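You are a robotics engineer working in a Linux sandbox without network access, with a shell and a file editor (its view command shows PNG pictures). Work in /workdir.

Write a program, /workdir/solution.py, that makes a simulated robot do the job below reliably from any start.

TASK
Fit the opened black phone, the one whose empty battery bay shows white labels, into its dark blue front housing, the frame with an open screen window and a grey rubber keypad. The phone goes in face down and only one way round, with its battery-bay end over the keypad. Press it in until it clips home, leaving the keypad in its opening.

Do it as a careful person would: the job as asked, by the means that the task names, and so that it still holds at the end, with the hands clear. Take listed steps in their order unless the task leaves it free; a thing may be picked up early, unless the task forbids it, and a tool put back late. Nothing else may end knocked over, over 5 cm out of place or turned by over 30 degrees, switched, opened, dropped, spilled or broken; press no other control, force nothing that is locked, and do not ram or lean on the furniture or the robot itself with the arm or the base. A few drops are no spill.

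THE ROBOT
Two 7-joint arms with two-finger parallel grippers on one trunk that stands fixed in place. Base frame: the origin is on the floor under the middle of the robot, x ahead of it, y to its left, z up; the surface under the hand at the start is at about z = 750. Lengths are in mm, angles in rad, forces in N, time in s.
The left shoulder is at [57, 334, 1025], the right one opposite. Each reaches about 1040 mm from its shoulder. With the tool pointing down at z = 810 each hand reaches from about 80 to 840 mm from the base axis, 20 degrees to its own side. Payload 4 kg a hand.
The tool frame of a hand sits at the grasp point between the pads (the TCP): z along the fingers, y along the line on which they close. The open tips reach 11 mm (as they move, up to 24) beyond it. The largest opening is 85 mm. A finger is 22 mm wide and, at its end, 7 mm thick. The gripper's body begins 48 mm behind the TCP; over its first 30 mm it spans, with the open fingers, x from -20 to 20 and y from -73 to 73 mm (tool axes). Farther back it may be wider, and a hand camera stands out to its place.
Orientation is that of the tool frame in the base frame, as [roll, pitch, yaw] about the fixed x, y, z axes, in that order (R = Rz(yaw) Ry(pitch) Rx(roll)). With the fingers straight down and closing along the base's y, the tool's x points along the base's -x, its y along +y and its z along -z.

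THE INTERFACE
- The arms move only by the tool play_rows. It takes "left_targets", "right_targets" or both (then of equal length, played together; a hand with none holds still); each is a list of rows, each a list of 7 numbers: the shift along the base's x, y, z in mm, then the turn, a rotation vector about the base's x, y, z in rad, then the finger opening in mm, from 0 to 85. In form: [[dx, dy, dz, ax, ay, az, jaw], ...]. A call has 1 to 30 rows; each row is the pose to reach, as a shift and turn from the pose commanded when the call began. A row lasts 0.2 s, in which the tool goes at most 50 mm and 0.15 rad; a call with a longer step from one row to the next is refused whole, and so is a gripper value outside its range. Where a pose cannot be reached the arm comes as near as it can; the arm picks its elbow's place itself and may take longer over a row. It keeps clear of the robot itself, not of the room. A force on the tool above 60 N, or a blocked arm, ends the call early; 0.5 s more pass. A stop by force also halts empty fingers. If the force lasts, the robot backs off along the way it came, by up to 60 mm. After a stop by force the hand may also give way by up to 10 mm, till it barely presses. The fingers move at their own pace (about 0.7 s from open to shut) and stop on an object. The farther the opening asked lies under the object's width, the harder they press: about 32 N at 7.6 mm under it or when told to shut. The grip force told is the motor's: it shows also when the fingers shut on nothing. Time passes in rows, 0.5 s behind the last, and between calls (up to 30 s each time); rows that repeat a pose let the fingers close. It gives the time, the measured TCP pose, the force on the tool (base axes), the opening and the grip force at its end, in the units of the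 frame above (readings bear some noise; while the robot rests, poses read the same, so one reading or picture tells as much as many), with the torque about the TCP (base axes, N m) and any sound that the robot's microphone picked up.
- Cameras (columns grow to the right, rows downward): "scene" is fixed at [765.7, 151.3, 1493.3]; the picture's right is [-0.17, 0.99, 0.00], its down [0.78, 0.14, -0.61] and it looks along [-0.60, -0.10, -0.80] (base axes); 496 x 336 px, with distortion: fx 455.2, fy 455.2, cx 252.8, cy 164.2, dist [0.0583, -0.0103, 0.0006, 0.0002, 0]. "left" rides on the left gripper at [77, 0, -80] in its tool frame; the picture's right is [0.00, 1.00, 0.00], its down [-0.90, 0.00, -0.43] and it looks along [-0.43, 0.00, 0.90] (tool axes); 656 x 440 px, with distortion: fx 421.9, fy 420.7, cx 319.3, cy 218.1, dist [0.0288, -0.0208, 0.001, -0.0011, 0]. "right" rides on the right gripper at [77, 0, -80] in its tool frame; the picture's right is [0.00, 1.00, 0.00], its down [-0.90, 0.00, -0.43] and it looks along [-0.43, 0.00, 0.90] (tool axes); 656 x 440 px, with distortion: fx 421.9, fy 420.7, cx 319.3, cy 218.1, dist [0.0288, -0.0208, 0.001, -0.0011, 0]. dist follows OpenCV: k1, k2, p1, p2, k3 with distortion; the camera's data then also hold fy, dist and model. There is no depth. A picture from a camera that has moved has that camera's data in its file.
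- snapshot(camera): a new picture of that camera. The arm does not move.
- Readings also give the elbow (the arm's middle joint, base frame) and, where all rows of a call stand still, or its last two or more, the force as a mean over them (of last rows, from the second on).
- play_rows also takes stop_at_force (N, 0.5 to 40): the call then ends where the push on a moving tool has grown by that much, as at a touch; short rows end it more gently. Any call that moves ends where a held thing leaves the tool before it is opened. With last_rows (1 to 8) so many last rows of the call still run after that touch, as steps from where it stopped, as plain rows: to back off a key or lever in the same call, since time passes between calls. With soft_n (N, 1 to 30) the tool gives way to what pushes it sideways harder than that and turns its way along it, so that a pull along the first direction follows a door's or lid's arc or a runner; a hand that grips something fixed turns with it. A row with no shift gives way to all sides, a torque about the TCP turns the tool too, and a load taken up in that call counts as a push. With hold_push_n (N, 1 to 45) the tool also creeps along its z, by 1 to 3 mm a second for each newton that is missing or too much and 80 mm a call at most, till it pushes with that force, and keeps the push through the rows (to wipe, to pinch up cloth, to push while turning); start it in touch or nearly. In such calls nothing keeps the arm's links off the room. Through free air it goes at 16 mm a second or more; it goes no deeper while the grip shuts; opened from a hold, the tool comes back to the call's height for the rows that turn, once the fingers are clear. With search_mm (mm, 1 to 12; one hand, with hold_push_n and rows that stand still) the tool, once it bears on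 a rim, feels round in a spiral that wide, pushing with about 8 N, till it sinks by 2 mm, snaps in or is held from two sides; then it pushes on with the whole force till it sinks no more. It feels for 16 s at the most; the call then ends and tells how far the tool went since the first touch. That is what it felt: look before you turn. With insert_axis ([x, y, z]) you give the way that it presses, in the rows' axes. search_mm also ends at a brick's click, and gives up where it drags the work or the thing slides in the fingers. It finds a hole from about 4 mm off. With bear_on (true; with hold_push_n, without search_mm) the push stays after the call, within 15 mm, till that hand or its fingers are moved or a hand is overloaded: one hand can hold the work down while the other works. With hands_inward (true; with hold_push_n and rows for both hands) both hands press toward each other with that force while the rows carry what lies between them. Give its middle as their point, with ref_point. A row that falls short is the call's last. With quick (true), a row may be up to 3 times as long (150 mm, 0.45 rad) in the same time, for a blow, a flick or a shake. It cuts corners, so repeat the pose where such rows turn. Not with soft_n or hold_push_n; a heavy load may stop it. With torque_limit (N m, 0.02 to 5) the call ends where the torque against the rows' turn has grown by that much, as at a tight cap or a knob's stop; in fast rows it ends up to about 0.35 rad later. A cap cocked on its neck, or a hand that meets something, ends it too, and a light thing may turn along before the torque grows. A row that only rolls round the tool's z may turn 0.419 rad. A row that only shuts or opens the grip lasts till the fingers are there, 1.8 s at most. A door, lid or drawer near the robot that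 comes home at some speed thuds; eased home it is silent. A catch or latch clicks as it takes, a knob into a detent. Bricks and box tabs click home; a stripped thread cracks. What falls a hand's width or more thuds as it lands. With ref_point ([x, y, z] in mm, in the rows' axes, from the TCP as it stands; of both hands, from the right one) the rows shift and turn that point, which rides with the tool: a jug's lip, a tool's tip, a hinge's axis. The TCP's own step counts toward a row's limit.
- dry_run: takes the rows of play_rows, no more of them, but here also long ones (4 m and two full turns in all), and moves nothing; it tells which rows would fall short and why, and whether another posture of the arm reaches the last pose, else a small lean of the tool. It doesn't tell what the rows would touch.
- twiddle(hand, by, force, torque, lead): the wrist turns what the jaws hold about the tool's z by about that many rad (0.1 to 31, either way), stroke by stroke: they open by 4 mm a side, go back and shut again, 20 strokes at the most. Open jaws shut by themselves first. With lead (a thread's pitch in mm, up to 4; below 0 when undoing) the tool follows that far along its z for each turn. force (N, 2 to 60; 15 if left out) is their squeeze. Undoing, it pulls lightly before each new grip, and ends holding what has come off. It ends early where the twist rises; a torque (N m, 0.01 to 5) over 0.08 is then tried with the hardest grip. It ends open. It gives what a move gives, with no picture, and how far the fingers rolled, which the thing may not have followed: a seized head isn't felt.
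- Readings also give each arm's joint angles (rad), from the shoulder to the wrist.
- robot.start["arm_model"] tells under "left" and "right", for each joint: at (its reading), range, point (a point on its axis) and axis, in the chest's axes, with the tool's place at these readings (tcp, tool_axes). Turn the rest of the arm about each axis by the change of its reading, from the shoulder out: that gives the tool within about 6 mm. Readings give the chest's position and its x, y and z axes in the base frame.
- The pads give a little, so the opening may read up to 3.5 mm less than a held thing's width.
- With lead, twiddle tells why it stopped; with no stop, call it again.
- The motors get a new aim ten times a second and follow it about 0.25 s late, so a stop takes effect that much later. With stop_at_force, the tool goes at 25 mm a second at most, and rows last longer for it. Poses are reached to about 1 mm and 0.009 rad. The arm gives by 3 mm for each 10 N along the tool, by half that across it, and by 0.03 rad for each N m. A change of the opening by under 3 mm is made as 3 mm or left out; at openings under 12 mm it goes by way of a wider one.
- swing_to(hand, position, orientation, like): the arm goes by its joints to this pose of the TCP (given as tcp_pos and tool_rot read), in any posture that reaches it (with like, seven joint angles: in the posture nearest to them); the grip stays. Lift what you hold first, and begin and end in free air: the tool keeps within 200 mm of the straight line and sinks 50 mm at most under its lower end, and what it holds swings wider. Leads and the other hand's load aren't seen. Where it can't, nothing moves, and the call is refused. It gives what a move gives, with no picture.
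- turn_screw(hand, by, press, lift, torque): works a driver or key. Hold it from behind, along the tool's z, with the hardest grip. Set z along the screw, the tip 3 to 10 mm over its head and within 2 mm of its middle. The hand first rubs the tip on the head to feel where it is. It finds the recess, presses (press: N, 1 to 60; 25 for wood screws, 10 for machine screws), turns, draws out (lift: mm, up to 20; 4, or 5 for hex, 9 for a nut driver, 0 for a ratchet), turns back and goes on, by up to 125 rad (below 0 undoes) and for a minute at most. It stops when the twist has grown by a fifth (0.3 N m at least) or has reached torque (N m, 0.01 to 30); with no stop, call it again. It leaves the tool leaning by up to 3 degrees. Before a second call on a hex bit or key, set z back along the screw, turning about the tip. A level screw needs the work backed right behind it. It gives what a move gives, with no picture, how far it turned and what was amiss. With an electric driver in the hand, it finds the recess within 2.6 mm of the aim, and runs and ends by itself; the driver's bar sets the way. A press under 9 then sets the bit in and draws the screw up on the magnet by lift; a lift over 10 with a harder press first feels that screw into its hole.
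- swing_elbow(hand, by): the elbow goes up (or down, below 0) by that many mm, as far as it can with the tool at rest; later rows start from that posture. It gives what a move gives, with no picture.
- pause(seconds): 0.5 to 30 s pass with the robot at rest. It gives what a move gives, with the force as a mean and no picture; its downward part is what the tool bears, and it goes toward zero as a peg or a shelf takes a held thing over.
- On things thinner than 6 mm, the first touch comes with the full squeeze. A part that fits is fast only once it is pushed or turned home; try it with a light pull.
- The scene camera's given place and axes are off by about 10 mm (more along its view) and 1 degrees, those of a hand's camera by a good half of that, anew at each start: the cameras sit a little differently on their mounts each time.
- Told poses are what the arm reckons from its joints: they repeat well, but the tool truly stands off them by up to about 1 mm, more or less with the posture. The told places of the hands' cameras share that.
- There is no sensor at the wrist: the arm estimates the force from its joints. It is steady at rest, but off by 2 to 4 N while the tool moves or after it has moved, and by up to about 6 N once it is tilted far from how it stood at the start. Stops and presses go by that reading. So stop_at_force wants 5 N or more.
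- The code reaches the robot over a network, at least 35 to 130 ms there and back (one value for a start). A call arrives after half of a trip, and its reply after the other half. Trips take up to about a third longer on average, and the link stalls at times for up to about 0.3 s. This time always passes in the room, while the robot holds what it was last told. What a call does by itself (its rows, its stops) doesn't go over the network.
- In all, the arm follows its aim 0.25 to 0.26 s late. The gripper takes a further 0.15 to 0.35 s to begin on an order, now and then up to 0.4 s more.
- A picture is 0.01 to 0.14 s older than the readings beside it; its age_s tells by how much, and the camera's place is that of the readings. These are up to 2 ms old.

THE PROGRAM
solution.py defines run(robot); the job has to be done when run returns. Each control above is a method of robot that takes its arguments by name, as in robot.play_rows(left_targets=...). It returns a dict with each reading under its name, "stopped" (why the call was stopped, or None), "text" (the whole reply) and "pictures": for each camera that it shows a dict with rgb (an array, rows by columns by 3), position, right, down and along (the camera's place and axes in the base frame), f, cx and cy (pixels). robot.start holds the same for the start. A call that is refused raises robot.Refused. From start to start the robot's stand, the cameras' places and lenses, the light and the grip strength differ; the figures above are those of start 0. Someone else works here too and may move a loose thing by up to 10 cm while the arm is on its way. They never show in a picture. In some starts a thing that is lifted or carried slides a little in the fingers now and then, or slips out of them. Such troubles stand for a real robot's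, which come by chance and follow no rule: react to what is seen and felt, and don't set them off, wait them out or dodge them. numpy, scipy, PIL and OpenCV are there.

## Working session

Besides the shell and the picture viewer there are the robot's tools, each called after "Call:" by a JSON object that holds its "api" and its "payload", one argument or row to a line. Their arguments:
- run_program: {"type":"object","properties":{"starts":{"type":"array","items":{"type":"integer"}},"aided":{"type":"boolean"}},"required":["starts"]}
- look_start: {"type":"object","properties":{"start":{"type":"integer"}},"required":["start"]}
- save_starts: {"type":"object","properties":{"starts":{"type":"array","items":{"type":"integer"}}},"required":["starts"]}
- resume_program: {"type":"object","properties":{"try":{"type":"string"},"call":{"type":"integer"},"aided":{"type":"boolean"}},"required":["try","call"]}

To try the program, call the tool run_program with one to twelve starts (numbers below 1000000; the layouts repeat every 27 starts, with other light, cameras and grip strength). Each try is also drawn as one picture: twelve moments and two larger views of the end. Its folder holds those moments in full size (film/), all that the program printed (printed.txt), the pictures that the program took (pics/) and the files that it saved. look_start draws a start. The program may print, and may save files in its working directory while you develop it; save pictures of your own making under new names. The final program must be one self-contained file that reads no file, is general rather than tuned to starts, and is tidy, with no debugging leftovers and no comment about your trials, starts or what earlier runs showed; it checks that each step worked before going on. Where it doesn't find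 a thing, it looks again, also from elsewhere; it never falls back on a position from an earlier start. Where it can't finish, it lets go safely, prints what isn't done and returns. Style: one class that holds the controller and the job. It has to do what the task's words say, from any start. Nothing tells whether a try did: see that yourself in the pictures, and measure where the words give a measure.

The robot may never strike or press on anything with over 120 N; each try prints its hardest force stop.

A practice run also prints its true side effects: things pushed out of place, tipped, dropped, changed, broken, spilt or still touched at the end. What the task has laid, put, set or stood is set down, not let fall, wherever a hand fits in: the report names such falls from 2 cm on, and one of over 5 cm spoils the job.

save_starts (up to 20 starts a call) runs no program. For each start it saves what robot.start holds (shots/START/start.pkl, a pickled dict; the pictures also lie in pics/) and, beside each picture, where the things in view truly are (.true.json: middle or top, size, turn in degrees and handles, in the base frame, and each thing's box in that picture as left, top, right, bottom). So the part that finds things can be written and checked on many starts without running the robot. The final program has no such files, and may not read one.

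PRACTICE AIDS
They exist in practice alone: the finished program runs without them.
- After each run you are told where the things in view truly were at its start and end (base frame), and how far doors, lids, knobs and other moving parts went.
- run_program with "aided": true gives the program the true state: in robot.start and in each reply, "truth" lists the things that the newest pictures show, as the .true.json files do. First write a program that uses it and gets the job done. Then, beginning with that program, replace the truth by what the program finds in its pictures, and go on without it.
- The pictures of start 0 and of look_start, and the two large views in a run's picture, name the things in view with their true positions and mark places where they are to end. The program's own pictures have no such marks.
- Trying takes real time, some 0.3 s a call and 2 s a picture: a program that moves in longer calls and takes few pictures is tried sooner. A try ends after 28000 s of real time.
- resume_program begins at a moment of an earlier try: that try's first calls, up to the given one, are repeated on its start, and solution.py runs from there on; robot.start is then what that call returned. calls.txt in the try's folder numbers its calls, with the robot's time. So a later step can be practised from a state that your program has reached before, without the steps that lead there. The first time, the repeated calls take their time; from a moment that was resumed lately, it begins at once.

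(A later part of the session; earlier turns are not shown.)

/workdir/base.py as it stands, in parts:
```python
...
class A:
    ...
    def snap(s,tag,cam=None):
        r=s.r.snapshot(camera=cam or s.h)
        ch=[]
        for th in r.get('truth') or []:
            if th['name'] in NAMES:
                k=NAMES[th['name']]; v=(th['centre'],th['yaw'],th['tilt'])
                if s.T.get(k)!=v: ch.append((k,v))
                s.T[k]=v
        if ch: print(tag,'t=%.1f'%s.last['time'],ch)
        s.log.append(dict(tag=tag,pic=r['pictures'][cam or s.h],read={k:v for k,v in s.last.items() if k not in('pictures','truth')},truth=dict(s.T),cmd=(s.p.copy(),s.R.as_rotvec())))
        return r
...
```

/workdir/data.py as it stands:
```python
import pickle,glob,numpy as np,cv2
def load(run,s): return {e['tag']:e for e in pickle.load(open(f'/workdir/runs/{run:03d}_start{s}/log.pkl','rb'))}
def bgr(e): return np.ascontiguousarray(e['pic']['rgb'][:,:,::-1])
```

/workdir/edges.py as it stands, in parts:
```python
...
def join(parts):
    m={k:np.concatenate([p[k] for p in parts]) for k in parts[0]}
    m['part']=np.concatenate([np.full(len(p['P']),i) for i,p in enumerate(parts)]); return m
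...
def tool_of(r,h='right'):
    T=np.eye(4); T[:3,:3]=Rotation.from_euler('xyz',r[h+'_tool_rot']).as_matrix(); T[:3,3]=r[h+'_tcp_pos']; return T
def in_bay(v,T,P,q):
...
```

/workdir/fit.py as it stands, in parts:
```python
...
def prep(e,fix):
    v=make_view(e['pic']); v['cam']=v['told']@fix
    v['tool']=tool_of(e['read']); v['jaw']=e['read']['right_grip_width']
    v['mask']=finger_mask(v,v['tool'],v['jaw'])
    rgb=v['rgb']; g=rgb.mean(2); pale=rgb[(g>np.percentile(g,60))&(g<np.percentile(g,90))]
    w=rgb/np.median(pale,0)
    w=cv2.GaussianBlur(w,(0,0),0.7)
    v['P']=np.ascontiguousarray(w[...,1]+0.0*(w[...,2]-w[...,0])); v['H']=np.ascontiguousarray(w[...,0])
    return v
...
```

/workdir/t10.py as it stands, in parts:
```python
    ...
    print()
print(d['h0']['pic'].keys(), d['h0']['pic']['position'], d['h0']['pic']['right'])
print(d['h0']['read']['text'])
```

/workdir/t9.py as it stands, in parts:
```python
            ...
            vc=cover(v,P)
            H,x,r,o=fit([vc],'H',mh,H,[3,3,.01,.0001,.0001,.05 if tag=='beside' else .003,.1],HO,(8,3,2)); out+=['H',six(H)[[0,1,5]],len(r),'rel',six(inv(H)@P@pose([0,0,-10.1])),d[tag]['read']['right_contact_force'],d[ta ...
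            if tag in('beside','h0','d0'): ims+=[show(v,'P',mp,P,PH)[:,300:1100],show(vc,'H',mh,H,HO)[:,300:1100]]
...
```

```bash
cd /workdir; cp solution.py collect10.py; cat > solution.py <<'E'
"""Fit the opened phone into its front housing and press it home.

The right hand does the job and finds both parts with its own camera, by fitting
models of their edges to its pictures. Lengths are in mm, angles in rad.

Poses are 4x4 matrices. The phone's frame sits in the middle of its back, the
housing's in the middle of its underside; x points to the battery bay or to the
keypad, z points up. A hand's frame sits at its TCP with z against the fingers.
"""
from itertools import combinations, product
from types import SimpleNamespace

import cv2
import numpy as np
from numpy.linalg import inv, norm
from scipy.optimize import least_squares
from scipy.spatial.transform import Rotation

BENCH_Z = 750.0
PHONE_HALF_LENGTH, PHONE_HALF_WIDTH, PHONE_HEIGHT = 57.0, 23.5, 10.7
RIM_HEIGHT = 7.3
SEATED_HEIGHT = 13.2            # of the phone's back, once it lies in the housing
CARRY_HEIGHT = 24.0             # of the phone's back
BESIDE = 66.0                   # the held phone leaves the housing in view from here
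GRIP_RISE = 18.7                # TCP over the phone's back: the tips stay above the rim
JAW_WIDE, JAW_OPEN, JAW_GRIP = 85.0, 62.0, 37.0
PRESS_FORCES = (15, 22, 30)
ATTEMPTS = 15

SURVEY_PLACES = [(370, 20, 1020), (370, 120, 970), (370, -100, 970),
                 (470, 20, 1000), (280, 20, 970), (370, -220, 1020)]
CALIBRATION_VIEWS = [(-50, 0, 150, 0, 0), (-60, -30, 100, 0, 0.6), (-60, 30, 100, 0, -0.6),
                     (-10, 0, 100, 0.45, 0), (-90, 0, 100, -0.3, 0)]    # x, y, z, pitch, yaw

# How far a fit may stray from its guess: along x, y, z and about x, y, z.
FREE = (5, 5, 5, 0.15, 0.1, 0.15)
FLAT = (5, 5, 0.05, 0.001, 0.001, 0.1)
NEARLY_KNOWN = (3, 3, 0.05, 0.001, 0.001, 0.003)


# ---------------------------------------------------------------- geometry

def pose(x=0.0, y=0.0, z=0.0, roll=0.0, pitch=0.0, yaw=0.0):
    matrix = np.eye(4)
    matrix[:3, :3] = Rotation.from_euler("xyz", [roll, pitch, yaw]).as_matrix()
    matrix[:3, 3] = x, y, z
    return matrix


def numbers(matrix):
    """x, y, z, roll, pitch and yaw of a pose."""
    return np.r_[matrix[:3, 3], Rotation.from_matrix(matrix[:3, :3]).as_euler("xyz")]


def level(matrix, z):
    """The same place and heading, lying flat at height z."""
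    x, y, _, _, _, yaw = numbers(matrix)
    return pose(x, y, z, yaw=yaw)


def transform(matrix, points):
    return points @ matrix[:3, :3].T + matrix[:3, 3]


def plane_grid(low, high, z, cell):
    x, y = np.meshgrid(np.arange(low[0], high[0], cell), np.arange(low[1], high[1], cell),
                       indexing="ij")
    return np.stack([x, y, np.full_like(x, z)], -1)


# ---------------------------------------------------------------- edge models

def contour(name, xs, ys, radius, rings, outside=1, hole=False):
    """Points round a rounded rectangle, each given on several (height, inset) rings.

    The ring that forms the silhouette is chosen per picture. `outside` is +1 where
    the picture is brighter outside the contour and -1 where it is darker there.
    """
    centres = np.array([(xs[1] - radius, ys[1] - radius), (xs[0] + radius, ys[1] - radius),
                        (xs[0] + radius, ys[0] + radius), (xs[1] - radius, ys[0] + radius)])
    spots = []
    for side, (start, end) in enumerate(zip(np.roll(centres, 1, 0), centres)):
        straight = np.linspace(start, end, int(norm(end - start) / 2.2) + 1)[1:-1]
        spots += [(*centre, side) for centre in straight]
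        spots += [(*end, side + (k + 0.5) / 6) for k in range(6 if radius else 0)]
    spots = np.array(spots)
    angle = spots[:, 2] * np.pi / 2
    normals = np.c_[np.cos(angle), np.sin(angle), 0 * angle]
    rings = (rings * 4)[:4]
    points = np.stack([spots * (1, 1, 0) + (radius - inset) * normals + (0, 0, z)
                       for z, inset in rings], 1)
    return [(name, p, n, outside, -1 if hole else 1) for p, n in zip(points, normals)]


def edge_model(edges, **traits):
    group, points, normals, outside, outward = map(np.array, zip(*edges))
    return SimpleNamespace(group=group, points=points, normals=normals, outside=outside,
                           outward=outward, **traits)


def away_from_cable_notch(edges):
    """Leaves out the housing's keypad end, whose notched wall gives no clean edge."""
    return [edge for edge in edges if edge[2][0] < 0.1]


PHONE = edge_model(
    contour("body", (-57, 57), (-23.5, 23.5), 6.4, [(0, 0), (-10.1, 0)])
    + contour("bay", (-5, 49), (-17.5, 17.5), 0, [(0, 0)])
    + contour("label", (4.9, 22.1), (1.4, 15.05), 0, [(-5.7, 0)], -1)
    + contour("label", (4.9, 22.1), (-15.05, -1.4), 0, [(-5.7, 0)], -1)
    + contour("label", (25.9, 46.05), (-15.05, 15.05), 0, [(-5.7, 0)], -1)
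    + contour("lens", (-45.15, -38.8), (-11.15, -4.8), 3.17, [(0.4, 0)]),
    name="phone", blue=False, height=PHONE_HEIGHT, proof={"label": 0.6})

RIM_EDGES = away_from_cable_notch(contour(
    "body", (-59.65, 59.65), (-26.15, 26.15), 8.4, [(0.3, 0.2), (2.4, 0), (6.4, 0), (7.3, 0.6)]))
RIM = edge_model(RIM_EDGES, blue=True)
HOUSING = edge_model(
    RIM_EDGES
    + contour("window", (-37.75, -6.4), (-12.2, 12.2), 0, [(0.5, 0), (1.1, 0)], -1, hole=True)
    + contour("keypad", (7.9, 54), (-21, 21), 0, [(2.45, 0)], -1),
    name="housing with its keypad", blue=True, height=0.0,
    proof={"body": 0.4, "window": 0.4, "keypad": 0.15})


# ---------------------------------------------------------------- pictures

def make_view(picture, mount, hand, jaw):
    """A picture, white-balanced on the bench, with its camera and a mask of the fingers."""
    told = np.eye(4)
    told[:3, :3] = Rotation.from_matrix(
        np.array([picture["right"], picture["down"], picture["along"]]).T).as_matrix()
    told[:3, 3] = picture["position"]
    rgb = picture["rgb"].astype(np.float32)
    brightness = rgb.mean(2)
    low, high = np.percentile(brightness, (60, 90))
    white = np.median(rgb[(brightness >= low) & (brightness <= high)], 0) + 1
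    red, green, blue = cv2.split(cv2.GaussianBlur(rgb / white, (0, 0), 0.7))
    view = SimpleNamespace(
        grey=(red + green) / 2, blueness=(blue - red) / (blue + red + 0.05),
        told=told, camera=told @ mount, dist=picture.get("dist", np.zeros(5)),
        focal=np.array([picture["f"], picture.get("fy", picture["f"])]),
        centre=np.array([picture["cx"], picture["cy"]]), clear=np.zeros(red.shape, np.uint8))
    view.clear[4:-4, 4:-4] = 1
    pad, tip = jaw / 2, 32.4 - np.sqrt(57.2 ** 2 - (jaw / 2 - 4.9) ** 2)
    boxes = [((-12, 12), (pad - 0.7, pad + 9), (tip - 2, tip + 38)),
             ((-9, 9), (pad + 4, pad + 19), (tip + 14, tip + 45)),
             ((-21, 21), (pad - 6, pad + 32), (tip + 38, tip + 70))]
    for box, side in product(boxes, (-1, 1)):
        corners = project(view, transform(hand, np.array(list(product(*box))) * (1, side, 1)))
        cv2.fillConvexPoly(view.clear, cv2.convexHull(corners.round().astype(np.int32)), 0)
    return view


def project(view, points):
    local = transform(inv(view.camera), points)
    depth = np.maximum(local[..., 2], 1.0)
    x, y = local[..., 0] / depth, local[..., 1] / depth
    k1, k2, p1, p2, k3 = view.dist
    r2 = np.minimum(x * x + y * y, 1.5)
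    gain = 1 + r2 * (k1 + r2 * (k2 + r2 * k3))
    u = x * gain + 2 * p1 * x * y + p2 * (r2 + 2 * x * x)
    v = y * gain + 2 * p2 * x * y + p1 * (r2 + 2 * y * y)
    return np.stack([u, v], -1) * view.focal + view.centre


def sample(image, pixels):
    grid = np.array(pixels, np.float32, ndmin=3)
    values = cv2.remap(image, grid, None, cv2.INTER_LINEAR, borderMode=cv2.BORDER_REPLICATE)
    return values.reshape(pixels.shape[:-1])


def summit(before, at, after):
    """Where the parabola through three samples peaks, counted from the middle one."""
    return np.clip(0.5 * (before - after) / np.minimum(before - 2 * at + after, -1e-9), -1, 1)


# ---------------------------------------------------------------- finding parts

def match_edges(view, model, place, reach):
    """Looks for each edge point of the model within `reach` pixels across its edge."""
    pixels = project(view, transform(place, model.points))
    further = model.points[:, 0] + np.cross(model.normals, (0, 0, 0.2))
    along = project(view, transform(place, further)) - pixels[:, 0]
    along /= norm(along, axis=1, keepdims=True) + 1e-9
    across = along[:, ::-1] * (1, -1)
    each = np.arange(len(pixels))
    ring = ((pixels * across[:, None]).sum(2) * model.outward[:, None]).argmax(1)
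    points, pixels = model.points[each, ring], pixels[each, ring]

    steps = np.arange(-reach - 1.5, reach + 1.6, 0.5)
    line = pixels[:, None] + steps[:, None] * across[:, None]
    grey = np.mean([sample(view.grey, line + k * along[:, None]) for k in (-1.5, -0.5, 0.5, 1.5)], 0)
    rise = (grey[:, 4:] + grey[:, 3:-1] - grey[:, 1:-3] - grey[:, :-4]) * model.outside[:, None] / 2
    best = rise[:, 1:-1].argmax(1) + 1
    before, at, after = (rise[each, best + k] for k in (-1, 0, 1))
    offset = steps[best + 2] + 0.5 * summit(before, at, after)
    target = pixels + offset[:, None] * across

    seen = sample(view.clear, pixels) > 0
    blue_inside = sample(view.blueness, target - 3 * across) > 0.09
    found = (seen & (at > 0.04) & (at >= before) & (at >= after)
             & ((model.group != "body") | (blue_inside == model.blue)))
    return SimpleNamespace(points=points, target=target, across=across, seen=seen, found=found,
                           hit=found & (abs(offset) < 1.2))


def fit(view, model, guess, spread, reaches=(4, 2.5, 1.2, 0.5)):
    """The pose near `guess` that lays the model on the picture's edges, and the matches there.

    A seventh unknown takes up the spread of bright areas into dark ones.
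    """
    scale = view.focal[0] / norm(guess[:3, 3] - view.camera[:3, 3])
    prior = 1 / np.square([*spread, 0.5])
    nudges = np.diag([1e-2, 1e-2, 1e-2, 1e-4, 1e-4, 1e-4, 1e-2])
    change = np.zeros(7)

    def misses(change, edges):
        pixels = project(view, transform(guess @ pose(*change[:6]), edges.points))
        return ((pixels - edges.target) * edges.across).sum(1) + change[6] * model.outside

    for reach in np.maximum(np.round(np.multiply(reaches, scale)), 2):
        edges = match_edges(view, model, guess @ pose(*change[:6]), reach)
        for softness in (0.6 * reach, 0.3 * reach, 0.2 * reach):
            miss = misses(change, edges)
            slopes = np.array([(misses(change + n, edges) - miss) / n.sum() for n in nudges])
            weighted = slopes * edges.found / (1 + (miss / softness) ** 2)
            change -= np.linalg.solve(weighted @ slopes.T + np.diag(prior),
                                      weighted @ miss + prior * change)
    place = guess @ pose(*change[:6])
    return place, match_edges(view, model, place, 2)


def proven(model, edges):
    """Whether enough of each telling feature was in view and lay where the model has it."""
    for name, share in model.proof.items():
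        group = model.group == name
        if edges.hit[group].sum() < share * max(edges.seen[group].sum(), group.sum() / 2):
            return False
    return True


def candidates(view, model, bench, cell=2.0, count=6):
    """Likely poses of a part lying on the bench, at any heading, best first."""
    eye = view.camera[:3, 3]
    middle = eye + view.camera[:3, 2] * (bench - eye[2]) / view.camera[2, 2]
    span = eye[2] - bench + 40
    grid = plane_grid(middle - span, middle + span, bench + 7, cell)
    pixels = project(view, grid)
    top = cv2.GaussianBlur(np.log(sample(view.grey, pixels) + 0.15), (0, 0), 1.0)
    slope = np.stack(np.gradient(top), -1)
    slope *= sample(view.clear, pixels)[..., None] / (norm(slope, axis=2, keepdims=True) + 0.04)

    half = int(68 / cell)
    telling = np.isin(model.group, ["body", *model.proof])
    peaks = []
    for yaw in np.radians(np.arange(0, 360, 5)):
        turn = pose(yaw=yaw)
        cells = (transform(turn, model.points[telling, 0])[:, :2] / cell).round().astype(int) + half
        normals = transform(turn, model.normals * model.outside[:, None])[telling, :2]
        stencil = np.zeros((2 * half + 1, 2 * half + 1, 2), np.float32)
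        np.add.at(stencil, tuple(cells.T), normals)
        score = cv2.matchTemplate(slope, stencil, cv2.TM_CCORR)
        row, column = np.unravel_index(score.argmax(), score.shape)
        peaks.append((score.max(), *grid[row + half, column + half, :2], yaw))
    return [pose(x, y, bench + model.height, yaw=yaw) for _, x, y, yaw in sorted(peaks)[::-1][:count]]


def locate(view, model, bench, guess=None):
    """The pose of a part in this picture, or None."""
    def guesses():
        if guess is not None:
            yield guess
        yield from candidates(view, model, bench)

    for start in guesses():
        place, _ = fit(view, model, start, FREE)
        place, edges = fit(view, model, place, FREE, (2, 1, 0.5))
        if proven(model, edges):
            return place
    return None


# ---------------------------------------------------------------- camera mount

def bench_texture(view, grid):
    """The bench's speckles seen from straight above, and where bare bench shows."""
    smooth = cv2.medianBlur(np.clip(view.grey * 150, 0, 255).astype(np.uint8), 15)
    bare = cv2.erode((smooth > 90).astype(np.uint8), np.ones((9, 9), np.uint8), borderValue=0)
    pixels = project(view, grid)
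    top = np.log(sample(view.grey, pixels) + 0.03)
    return cv2.GaussianBlur(top, (0, 0), 0.8) - cv2.GaussianBlur(top, (0, 0), 4), sample(bare, pixels)


def match_patches(first, second, reach, half=14):
    """Cells of the same speckles in two textures, as an array [match, texture, axis]."""
    usable = cv2.erode(first[1] & second[1], np.ones((2 * half + 1,) * 2, np.uint8), borderValue=0)
    margin = half + reach
    matches = []
    for r, c in product(*(range(margin, size - margin, half) for size in usable.shape)):
        if not usable[r, c]:
            continue
        score = cv2.matchTemplate(second[0][r - margin:r + margin + 1, c - margin:c + margin + 1],
                                  first[0][r - half:r + half + 1, c - half:c + half + 1],
                                  cv2.TM_CCOEFF_NORMED)
        i, j = np.unravel_index(score.argmax(), score.shape)
        if score[i, j] > 0.7 and 0 < i < 2 * reach and 0 < j < 2 * reach:
            matches.append([(r, c), (r + i - reach + summit(*score[i - 1:i + 2, j]),
                                     c + j - reach + summit(*score[i, j - 1:j + 2]))])
    return np.reshape(matches, (-1, 2, 2))


def solve_mount(views, middle, cell=0.8):
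    """The camera's offset on its mount and the bench's height that make all views of the
    bench agree, or None if they can't be made to."""
    def gaps(unknowns, pair):
        spots = []
        for view, rays in pair:
            camera = view.told @ pose(*unknowns[:6])
            rays = rays @ camera[:3, :3].T
            drop = (BENCH_Z + unknowns[6] - camera[2, 3]) / rays[:, 2:]
            spots.append(camera[:2, 3] + rays[:, :2] * drop)
        return spots[0] - spots[1]

    def errors(unknowns, pairs):
        return np.concatenate([gaps(unknowns, p).ravel() / np.sqrt(len(p[0][1])) / 0.3 for p in pairs]
                              + [unknowns / (8, 8, 8, 0.02, 0.02, 0.02, 1)])

    unknowns = np.zeros(7)
    for reach in (24, 4):
        grid = plane_grid(middle[:2] - 190, middle[:2] + (110, 190), BENCH_Z + unknowns[6], cell)
        for view in views:
            view.camera = view.told @ pose(*unknowns[:6])
            view.texture = bench_texture(view, grid)
        pairs = []
        for two in combinations(views, 2):
            cells = match_patches(two[0].texture, two[1].texture, reach)
            spots = grid[0, 0] + cell * np.pad(cells, ((0, 0), (0, 0), (0, 1)))
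            pairs.append([(v, transform(inv(v.camera), spots[:, k])) for k, v in enumerate(two)])
        for limit in (np.inf, 3, 1.5):
            close = [norm(gaps(unknowns, pair), axis=1) < limit for pair in pairs]
            pairs = [[(view, rays[keep]) for view, rays in pair]
                     for pair, keep in zip(pairs, close) if keep.sum() > 5]
            if len(pairs) < len(views):
                return None
            unknowns = least_squares(errors, unknowns, args=(pairs,),
                                     x_scale=(1, 1, 1, 0.005, 0.005, 0.005, 1)).x
    if np.median(np.concatenate([norm(gaps(unknowns, pair), axis=1) for pair in pairs])) > 0.5:
        return None
    return pose(*unknowns[:6]), BENCH_Z + unknowns[6]


# ---------------------------------------------------------------- controller and job

class PhoneFitter:
    """Raises RuntimeError for a setback worth another attempt, LookupError to give up."""

    def __init__(self, robot):
        self.robot = robot
        self.readings = robot.start
        self.jaw = JAW_WIDE
        self.yaw = 0.0                  # of the hand, counted on through full turns
        self.mount = np.eye(4)
        self.bench = BENCH_Z
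        self.phone = self.housing = None
        self.in_hand = None             # the phone's pose in the hand, while it is held
        self.rest = None                # where the phone lay on the bench
        self.snapped = False

    # ---- arm and camera

    def hand(self, side="right"):
        tool = pose(*self.readings[side + "_tcp_pos"], *self.readings[side + "_tool_rot"])
        return tool @ pose(pitch=np.pi)

    def note(self, reply):
        self.readings = reply
        self.snapped |= "snap" in str(reply.get("heard"))
        if self.in_hand is not None and reply["right_grip_width"] < 2 * PHONE_HALF_WIDTH - 4:
            self.phone, self.in_hand = self.hand() @ self.in_hand, None
            raise RuntimeError("the phone slipped out of the fingers")

    def play(self, rows, **options):
        """Plays rows of [shift, turn]; tells whether they ran to their end."""
        self.note(self.robot.play_rows(
            right_targets=[[*map(float, row), self.jaw] for row in rows], **options))
        return not self.readings["stopped"]

    def move(self, *targets, step=40.0, **options):
        """Moves the hand through these poses; tells whether nothing stopped it."""
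        here = numbers(self.hand())
        here[5] = self.yaw + (here[5] - self.yaw + np.pi) % (2 * np.pi) - np.pi
        path = [here]
        for target in map(numbers, targets):
            target[5] = (target[5] + 1.5 * np.pi) % (2 * np.pi) - 1.5 * np.pi    # the wrist's range
            way = target - path[-1]
            count = int(max(norm(way[:3]) / step, abs(way[3:]).sum() / 0.13)) + 1
            path += list(np.linspace(path[-1], target, count + 1)[1:])
        for first in range(0, len(path) - 1, 20):
            origin, *stages = (pose(*stage) for stage in path[first:first + 21])
            self.yaw = path[first + len(stages)][5]
            rows = [[*(stage - origin)[:3, 3],
                     *Rotation.from_matrix(stage[:3, :3] @ origin[:3, :3].T).as_rotvec()]
                    for stage in stages]
            if not self.play(rows, **options):
                return False
        return True

    def travel(self, *targets, **options):
        if not self.move(*targets, **options):
            raise RuntimeError(f"the hand was stopped: {self.readings['stopped']}")

    def rise(self, height):
        """Goes straight up until the TCP is at least this high over the bench."""
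        missing = self.bench + height - self.hand()[2, 3]
        if missing > 0:
            self.move(pose(z=missing) @ self.hand())

    def set_jaw(self, opening):
        self.jaw = opening
        self.play(np.zeros((5, 6)))

    def holding(self, phone):
        """The pose of the hand that puts the held phone at this pose."""
        return phone @ inv(self.in_hand)

    def look(self):
        self.note(self.robot.pause(seconds=0.5))
        picture = self.robot.snapshot(camera="right")["pictures"]["right"]
        return make_view(picture, self.mount, self.hand(), self.readings["right_grip_width"])

    def park_left_hand(self):
        way = np.array([430, 430, self.bench + 300]) - self.hand("left")[:3, 3]
        shifts = np.linspace(0, way, int(norm(way) / 40) + 2)[1:]
        self.note(self.robot.play_rows(
            left_targets=[[*map(float, shift), 0, 0, 0, JAW_WIDE] for shift in shifts]))

    # ---- finding things

    def survey(self, *models):
        """Rough poses of these parts, looked for from high up and from several places."""
        self.rise(220)
        places = [None] * len(models)
        for x, y, z in SURVEY_PLACES:
            self.travel(pose(x, y, z))
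            view = self.look()
            places = [locate(view, model, self.bench) if place is None else place
                      for model, place in zip(models, places)]
            missing = [model.name for model, place in zip(models, places) if place is None]
            if not missing:
                return places
        raise LookupError(f"the {' and the '.join(missing)} could not be found")

    def calibrate(self):
        middle = (self.phone[:3, 3] + self.housing[:3, 3]) / 2
        for shift in (0, -40, -80):
            views = []
            for x, y, z, pitch, yaw in CALIBRATION_VIEWS:
                self.travel(pose(middle[0] + shift + x, middle[1] + y, BENCH_Z + z, 0, pitch, yaw))
                views.append(self.look())
            solution = solve_mount(views, middle + (shift, 0, 0))
            if solution is not None:
                self.mount, self.bench = solution
                return
        raise LookupError("the hand camera could not be calibrated")

    def find(self, model, guess):
        """The pose of a part: looks where it is expected, then from elsewhere."""
        for x, y, z, pitch in ((0, 0, 75, 0), (-30, 25, 110, -0.1), (30, -25, 130, 0.25), (0, 0, 0, 0)):
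            if not z:
                guess, = self.survey(model)
                z = 75
            self.rise(60)
            self.travel(level(guess, self.bench) @ pose(x, y, z, pitch=pitch))
            place = locate(self.look(), model, self.bench, guess)
            if place is not None:
                return place
        raise RuntimeError(f"the {model.name} is not where it was seen")

    def look_at_held_phone(self):
        view = self.look()
        phone = locate(view, PHONE, self.bench, self.hand() @ self.in_hand)
        if phone is None or norm(phone[:3, 3] - self.hand()[:3, 3]) > 45:
            raise RuntimeError("the phone doesn't show between the fingers")
        self.phone, self.in_hand = phone, inv(self.hand()) @ phone
        return view

    def follow_rim(self, view):
        """Updates the housing's place from the part of its rim that the phone leaves in view."""
        housing, edges = fit(view, RIM, self.housing, NEARLY_KNOWN, (2.5, 1.2, 0.5))
        if edges.hit.sum() < 15:
            return False
        self.housing = level(housing, self.bench)
        return True

    def nested(self):
        """Whether the phone lies down in the housing, not on its rim."""
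        x, y, z, roll, pitch, yaw = numbers(inv(self.housing) @ self.phone)
        highest_corner = z + abs(roll) * PHONE_HALF_WIDTH + abs(pitch) * PHONE_HALF_LENGTH
        print("nested?", np.round([x, y, z, roll * 57.3, pitch * 57.3, yaw * 57.3, highest_corner], 2))
        return (max(abs(x), abs(y)) < 2 and abs(yaw) < 0.05 and z > SEATED_HEIGHT - 2
                and highest_corner < RIM_HEIGHT + PHONE_HEIGHT - 1)

    # ---- steps of the job

    def grasp(self):
        for _ in range(3):
            self.jaw = JAW_OPEN
            self.travel(self.phone @ pose(z=GRIP_RISE + 20))
            view = self.look()
            expected, phone = self.phone, locate(view, PHONE, self.bench, self.phone)
            if phone is None:
                break
            self.phone = phone
            if norm(phone[:3, 3] - expected[:3, 3]) > 4:
                continue
            if not self.move(phone @ pose(z=GRIP_RISE), step=5, stop_at_force=8):
                raise RuntimeError("the fingers met something beside the phone")
            self.set_jaw(JAW_GRIP)
            if abs(self.readings["right_grip_width"] - 2 * PHONE_HALF_WIDTH) > 2.5:
                raise RuntimeError("the fingers didn't close on the phone's sides")
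            self.in_hand = pose(z=-GRIP_RISE)
            return self.look_at_held_phone()
        raise RuntimeError("the phone is no longer where it was seen")

    def lift(self):
        """Lifts the phone a little; tells whether the housing came along, clipped to it."""
        before = inv(self.phone) @ self.housing
        nested = self.nested()
        height = max(self.bench + CARRY_HEIGHT, self.phone[2, 3] + 8)
        self.travel(self.holding(level(self.phone, height)), step=5)
        view = self.look_at_held_phone()
        if not nested:
            return False
        carried = fit(view, RIM, self.phone @ before, (1, 1, 0.3, 0.01, 0.01, 0.005), (1.2, 0.5))[1].hit.sum()
        left_behind = fit(view, RIM, self.housing, NEARLY_KNOWN, (1.2, 0.5))[1].hit.sum()
        print("pull", carried, left_behind)
        return carried >= 15 and carried > left_behind

    def measure_housing(self):
        """Holds the phone beside the housing to see all of it, the keypad included."""
        side = np.copysign(BESIDE, (inv(self.housing) @ self.rest)[1, 3])
        self.travel(self.holding(self.housing @ pose(0, side, CARRY_HEIGHT)), step=25)
        view = self.look_at_held_phone()
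        housing = locate(view, HOUSING, self.bench, self.housing)
        if housing is None:
            self.housing = None
            raise RuntimeError("the housing is no longer where it was seen")
        self.housing = level(fit(view, HOUSING, level(housing, self.bench), FLAT)[0], self.bench)

    def corner_at(self, x, y, z, roll=0.0, pitch=0.0):
        """The hand's pose that tips the phone down to one corner of its lens end, with that
        corner shifted by x and y from its place in the housing and z above the rim."""
        corner = pose(-PHONE_HALF_LENGTH, PHONE_HALF_WIDTH)
        return self.holding(self.housing @ corner @ pose(x, y, RIM_HEIGHT + z, -roll, -pitch)
                            @ inv(corner) @ pose(z=PHONE_HEIGHT))

    def insert(self):
        """Puts one corner in first, lays the phone against the end wall and then against the
        side wall, which lines the light housing up with it, and lowers the rest."""
        inset, roll, pitch = 1.2, 0.06, 0.027
        self.travel(self.corner_at(inset, -inset, 4, roll, pitch), step=25)
        if not self.follow_rim(self.look_at_held_phone()):
            return
        self.move(self.corner_at(inset, -inset, -2.0, roll, pitch),
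                  self.corner_at(-1.0, -inset, -2.0, roll, pitch),
                  self.corner_at(-1.6, -inset, -2.0, roll),
                  self.corner_at(-1.6, 1.0, -2.0, roll),
                  self.corner_at(-1.6, 1.6, -2.4),
                  self.corner_at(-1.6, 1.6, -4.3), step=1.0, stop_at_force=12)
        self.housing = self.housing @ pose(-1.0, 1.0)
        self.follow_rim(self.look_at_held_phone())

    def press(self):
        for force in PRESS_FORCES:
            if self.snapped:
                break
            self.play(np.zeros((8, 6)), hold_push_n=force)
            print("press", force, self.snapped, self.readings["right_tcp_pos"], self.readings["right_contact_force"], self.readings["stopped"])
        self.housing = level(self.hand() @ self.in_hand @ inv(self.phone) @ self.housing, self.bench)
        self.follow_rim(self.look_at_held_phone())

    def set_down(self, place):
        """Lowers the held phone to this pose and lets go of it."""
        self.move(self.holding(pose(z=-0.5) @ place), step=3, stop_at_force=8)
        self.let_go()

    def let_go(self):
        if self.in_hand is not None:
            self.phone, self.in_hand = self.hand() @ self.in_hand, None
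        self.set_jaw(JAW_OPEN)
        self.rise(60)

    def recover(self):
        """Ends with an empty hand above the bench; a held phone is laid back where it lay."""
        try:
            if self.in_hand is not None and self.housing is not None and self.nested():
                self.let_go()
            elif self.in_hand is not None:
                self.rise(CARRY_HEIGHT + GRIP_RISE)
                self.move(self.holding(level(self.rest, self.bench + CARRY_HEIGHT)), step=25)
                self.set_down(self.rest)
        except RuntimeError as setback:
            print(f"While laying the phone down, {setback}.")
        self.let_go()

    def attempt(self):
        if self.housing is None:
            self.housing = level(self.survey(HOUSING)[0], self.bench)
        self.phone = self.find(PHONE, level(self.phone, self.bench + PHONE_HEIGHT))
        if self.rest is None:
            self.rest = self.phone
        self.follow_rim(self.grasp())
        for _ in range(4):
            if self.nested():
                self.press()
            if self.lift():
                self.set_down(level(self.phone, self.bench + SEATED_HEIGHT))
                return
            self.snapped = False
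            self.measure_housing()
            self.insert()
        raise RuntimeError("the phone didn't clip into the housing")

    def run(self):
        try:
            self.park_left_hand()
            self.phone, self.housing = self.survey(PHONE, HOUSING)
            self.calibrate()
            self.housing = level(self.find(HOUSING, self.housing), self.bench)
            for _ in range(ATTEMPTS):
                try:
                    self.attempt()
                    print("The phone is clipped into its housing.")
                    break
                except (RuntimeError, self.robot.Refused) as setback:
                    print(f"Trying again: {setback}.")
                    self.recover()
            else:
                print("Not done: the phone is not clipped into its housing.")
        except (LookupError, RuntimeError) as reason:
            print(f"Not done: {reason}; the phone is not clipped into its housing.")
        self.rise(150)


def run(robot):
    PhoneFitter(robot).run()
E
cat > o1.py <<'E'
import solution as S, numpy as np, pickle, time, cv2
from data import load
np.set_printoptions(suppress=True,linewidth=200,precision=2)
def mk(e,mount):
    r=e['read']; hand=S.pose(*r['right_tcp_pos'],*r['right_tool_rot'])@S.pose(pitch=np.pi)
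    return S.make_view(e['pic'],mount,hand,r['right_grip_width'])
def shares(m,ed): return {str(g):'%d/%d'%(ed.hit[m.group==g].sum(),ed.seen[m.group==g].sum()) for g in dict.fromkeys(m.group)}
def six(T): n=S.numbers(T); n[3:]*=57.3; return n
if __name__=='__main__':
  cal={}
  for run,ss in ((10,[1,6,8,16,5]),(8,[2,3,4,9,12,20])):
    for s in ss:
        d=load(run,s); v=mk(d['survey'],np.eye(4)); out=[]
        for m,k in ((S.PHONE,'P'),(S.HOUSING,'H')):
            t=time.time(); p=S.locate(v,m,750.); t=time.time()-t
            if p is None: print(s,k,'NONE',[six(c)[[0,1,5]] for c in S.candidates(v,m,750.)]); continue
            print(s,k,six(p),shares(m,S.match_edges(v,m,p,2)),'%.1fs'%t); out.append(p)
        tr=d['survey']['truth']; mid=(np.array(tr['P'][0])+tr['H'][0])/2
        t=time.time(); sol=S.solve_mount([mk(d['c%d'%i],np.eye(4)) for i in range(5)],mid); print('   cal',None if sol is None else (six(sol[0]),round(sol[1],2)),'%.1fs'%(time.time()-t)); cal[run,s]=sol
  pickle.dump(cal,open('tmp/cal.pkl','wb'))
E
python o1.py
```

```text
1 P [ 405.87 -100.95  764.62   -1.6     0.43   -0.41] {'body': '140/142', 'bay': '42/74', 'label': '84/84', 'lens': '24/24'} 2.4s
1 H [406.79  38.38 751.17  -2.49  -0.23  -0.45] {'body': '112/117', 'window': '46/46', 'keypad': '66/74'} 2.3s
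   cal (array([-1.2 ,  1.81,  3.37,  0.03,  0.56,  0.03]), np.float64(748.9)) 1.8s
6 P [411.23   2.25 765.21  -2.06   0.34   0.01] {'body': '135/142', 'bay': '27/74', 'label': '84/84', 'lens': '24/24'} 2.3s
6 H [411.45 141.8  752.37  -0.46  -0.39   0.11] {'body': '117/117', 'window': '46/46', 'keypad': '74/74'} 2.3s
   cal (array([-2.23, -2.59,  3.31,  0.16,  0.12,  0.26]), np.float64(748.67)) 1.8s
8 P [403.82 -50.5  769.54  -0.58   0.17  -0.4 ] {'body': '136/142', 'bay': '42/74', 'label': '84/84', 'lens': '24/24'} 2.3s
8 H [404.58  88.92 758.73   0.14   0.1   -0.07] {'body': '114/117', 'window': '46/46', 'keypad': '74/74'} 2.3s
   cal (array([ 1.83,  2.23, 10.71,  0.22, -0.08, -0.22]), np.float64(748.73)) 1.7s
16 P [416.72 -51.27 755.26  -0.96  -0.11  -0.08] {'body': '123/142', 'bay': '41/74', 'label': '84/84', 'lens': '24/24'} 2.3s
16 H [416.92  88.03 743.25  -0.82  -0.51   0.24] {'body': '116/117', 'window': '46/46', 'keypad': '74/74'} 2.4s
   cal (array([ 1.4 , -0.54, -7.1 ,  0.53, -0.04,  0.26]), np.float64(748.41)) 1.9s
5 P [411.67 -51.82 752.82  -0.24   0.65   0.17] {'body': '139/142', 'bay': '43/74', 'label': '84/84', 'lens': '24/24'} 2.4s
5 H [410.94  87.37 742.71   0.25   0.64   0.48] {'body': '106/117', 'window': '46/46', 'keypad': '74/74'} 2.3s
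   cal (array([ 6.09,  1.06, -7.53,  0.02, -0.52,  0.2 ]), np.float64(748.12)) 1.8s
2 P [412.88 -49.76 756.01  -1.47   1.4   -0.51] {'body': '139/142', 'bay': '43/74', 'label': '84/84', 'lens': '24/24'} 2.2s
2 H [413.25  89.18 745.17  -1.09   1.01  -0.18] {'body': '105/117', 'window': '46/46', 'keypad': '71/74'} 2.3s
   cal (array([-0.47, -3.95, -5.81, -0.46,  0.18,  0.16]), np.float64(748.43)) 1.6s
3 P [406.6   -1.36 755.73  -1.43   1.01   0.1 ] {'body': '142/142', 'bay': '42/74', 'label': '84/84', 'lens': '24/24'} 1.6s
3 H [406.33 138.13 744.32  -0.11   1.18   0.29] {'body': '115/117', 'window': '46/46', 'keypad': '74/74'} 1.6s
   cal (array([ 1.14,  1.04, -2.98, -0.69,  0.13,  0.05]), np.float64(749.22)) 1.2s
4 P [413.02 -98.93 764.21  -1.27   0.41   0.74] {'body': '141/142', 'bay': '42/74', 'label': '84/84', 'lens': '24/24'} 1.9s
4 H [411.02  40.48 752.85  -2.22   0.85   0.76] {'body': '110/117', 'window': '46/46', 'keypad': '70/74'} 1.9s
   cal (array([ 0.25, -3.09,  3.46, -0.06, -0.08,  0.5 ]), np.float64(747.14)) 1.5s
9 P [413.64   1.03 760.08  -1.87  -0.14   0.51] {'body': '127/142', 'bay': '23/74', 'label': '84/84', 'lens': '24/24'} 1.9s
9 H [412.45 140.22 747.79  -1.25  -0.04   0.71] {'body': '116/117', 'window': '46/46', 'keypad': '74/74'} 1.6s
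   cal (array([-2.7 , -2.1 , -1.23,  0.2 ,  0.24,  0.53]), np.float64(749.43)) 1.5s
12 P [413.87   1.15 758.21  -1.64  -0.37   0.11] {'body': '127/142', 'bay': '31/74', 'label': '84/84', 'lens': '24/24'} 1.5s
12 H [413.32 140.14 748.27  -1.12  -0.68   0.18] {'body': '115/117', 'window': '46/46', 'keypad': '74/74'} 1.4s
   cal (array([-0.02,  0.43, -0.37,  0.47, -0.13,  0.15]), np.float64(748.19)) 1.7s
20 P [408.87 -50.74 754.83  -0.69   0.72   0.28] {'body': '133/142', 'bay': '41/74', 'label': '84/84', 'lens': '24/24'} 1.8s
20 H [407.98  88.58 743.28  -0.98   0.27   0.63] {'body': '113/117', 'window': '46/46', 'keypad': '74/74'} 1.6s
   cal (array([ 1.97,  2.71, -3.93, -0.13, -0.12,  0.22]), np.float64(748.48)) 1.2s
```

```bash
cd /workdir; cat > o2.py <<'E'
from o1 import *
cal=pickle.load(open('tmp/cal.pkl','rb'))
for (run,s),(mount,z) in cal.items():
    d=load(run,s); line=[]
    for tag in (['P0','P1','P3','P5','P795','lift','beside','h0','after','H0','H1','H5'] if run==10 else ['P850','P810','P795','lift','beside','over','hover','push','after','H810']):
        if tag not in d: continue
        v=mk(d[tag],mount)
        for m,k in ((S.PHONE,'P'),(S.HOUSING,'H')):
            if (k=='P')==(tag[0]=='H') and tag!='beside': continue
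            p=S.locate(v,m,z); t=d[tag]['truth'][k]
            if p is None: line.append(f'{tag}/{k}:NONE'); continue
            c=(p@S.pose(z=-5.3 if k=='P' else 3.5))[:3,3]+[0,0,750-z]; e=c-t[0]; ey=six(p)[5]-(t[1]-90); tilt=np.degrees(np.arccos(p[2,2]))
            if abs(e).max()>1.8 or abs(ey)>1 or abs(tilt-t[2])>1.6 or tag=='after': line.append(f'{tag}/{k}:{e} {ey:.1f} tilt {tilt:.1f}/{t[2]}')
    print(run,s,line)
E
time python o2.py
```

```text
10 1 ['beside/H:NONE', 'after/P:NONE']
10 6 ['lift/P:[ 65.1    3.22 -16.82] 179.5 tilt 2.1/1', 'beside/P:NONE', 'after/P:[-0.9   1.05  0.78] -0.3 tilt 0.9/1']
10 8 ['lift/P:[ 64.47   2.78 -15.77] 179.7 tilt 1.9/1', 'beside/P:NONE', 'after/P:[-0.19  0.8   0.41] -0.2 tilt 3.0/3']
10 16 ['lift/P:NONE', 'beside/P:NONE', 'after/P:[ 0.27 -0.31  0.21] -0.1 tilt 0.9/1']
10 5 ['lift/P:NONE', 'beside/P:NONE', 'after/P:[-1.22  0.72  1.25] -0.2 tilt 0.7/1']
8 2 ['lift/P:NONE', 'beside/P:NONE', 'over/P:NONE', 'after/P:[-0.48  0.63 -0.26] -0.3 tilt 0.3/0']
8 3 ['lift/P:[ 70.18   3.19 -21.  ] -179.6 tilt 3.7/1', 'beside/P:NONE', 'over/P:[ 69.94   3.04 -21.29] -179.9 tilt 4.2/1', 'after/P:[ 0.67  0.33 -0.42] 0.3 tilt 0.4/0']
8 4 ['lift/P:NONE', 'beside/P:NONE', 'over/P:[ 70.76   2.82 -20.49] -179.6 tilt 2.5/1', 'after/P:[-0.85 -0.77  0.92] 0.5 tilt 0.7/0']
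8 9 ['lift/P:[ 65.08  -2.11 -18.67] -179.6 tilt 1.0/1', 'beside/P:[ 12.29   3.65 -15.98] -2.1 tilt 7.8/1', 'beside/H:[-7.88 -5.54 10.04] -1.8 tilt 9.3/0', 'over/P:[ 3.05  1.9  -5.89] -0.4 tilt 2.9/1', 'after/P:[-0.88 -0.11 -0.62] 0.5 tilt 0.4/0']
8 12 ['P810/P:[ 1.29  0.16 -2.24] -0.1 tilt 1.2/1', 'P795/P:[ 1.34  0.15 -2.07] -0.1 tilt 1.1/1', 'lift/P:[ 4.54  0.52 -5.88] -0.8 tilt 2.8/1', 'beside/H:[ 1.7   0.1  -2.04] -0.1 tilt 0.3/0', 'over/P:NONE', 'after/P:[ 1.31  0.45 -1.11] -0.7 tilt 10.6/11', 'H810/H:[ 1.98 -0.02 -2.49] -0.1 tilt 0.0/0']
8 20 ['lift/P:NONE', 'after/P:[-0.07 -1.06 -0.78] -0.3 tilt 1.2/1']
real	0m49.665s
user	0m49.002s
sys	0m0.701s
```

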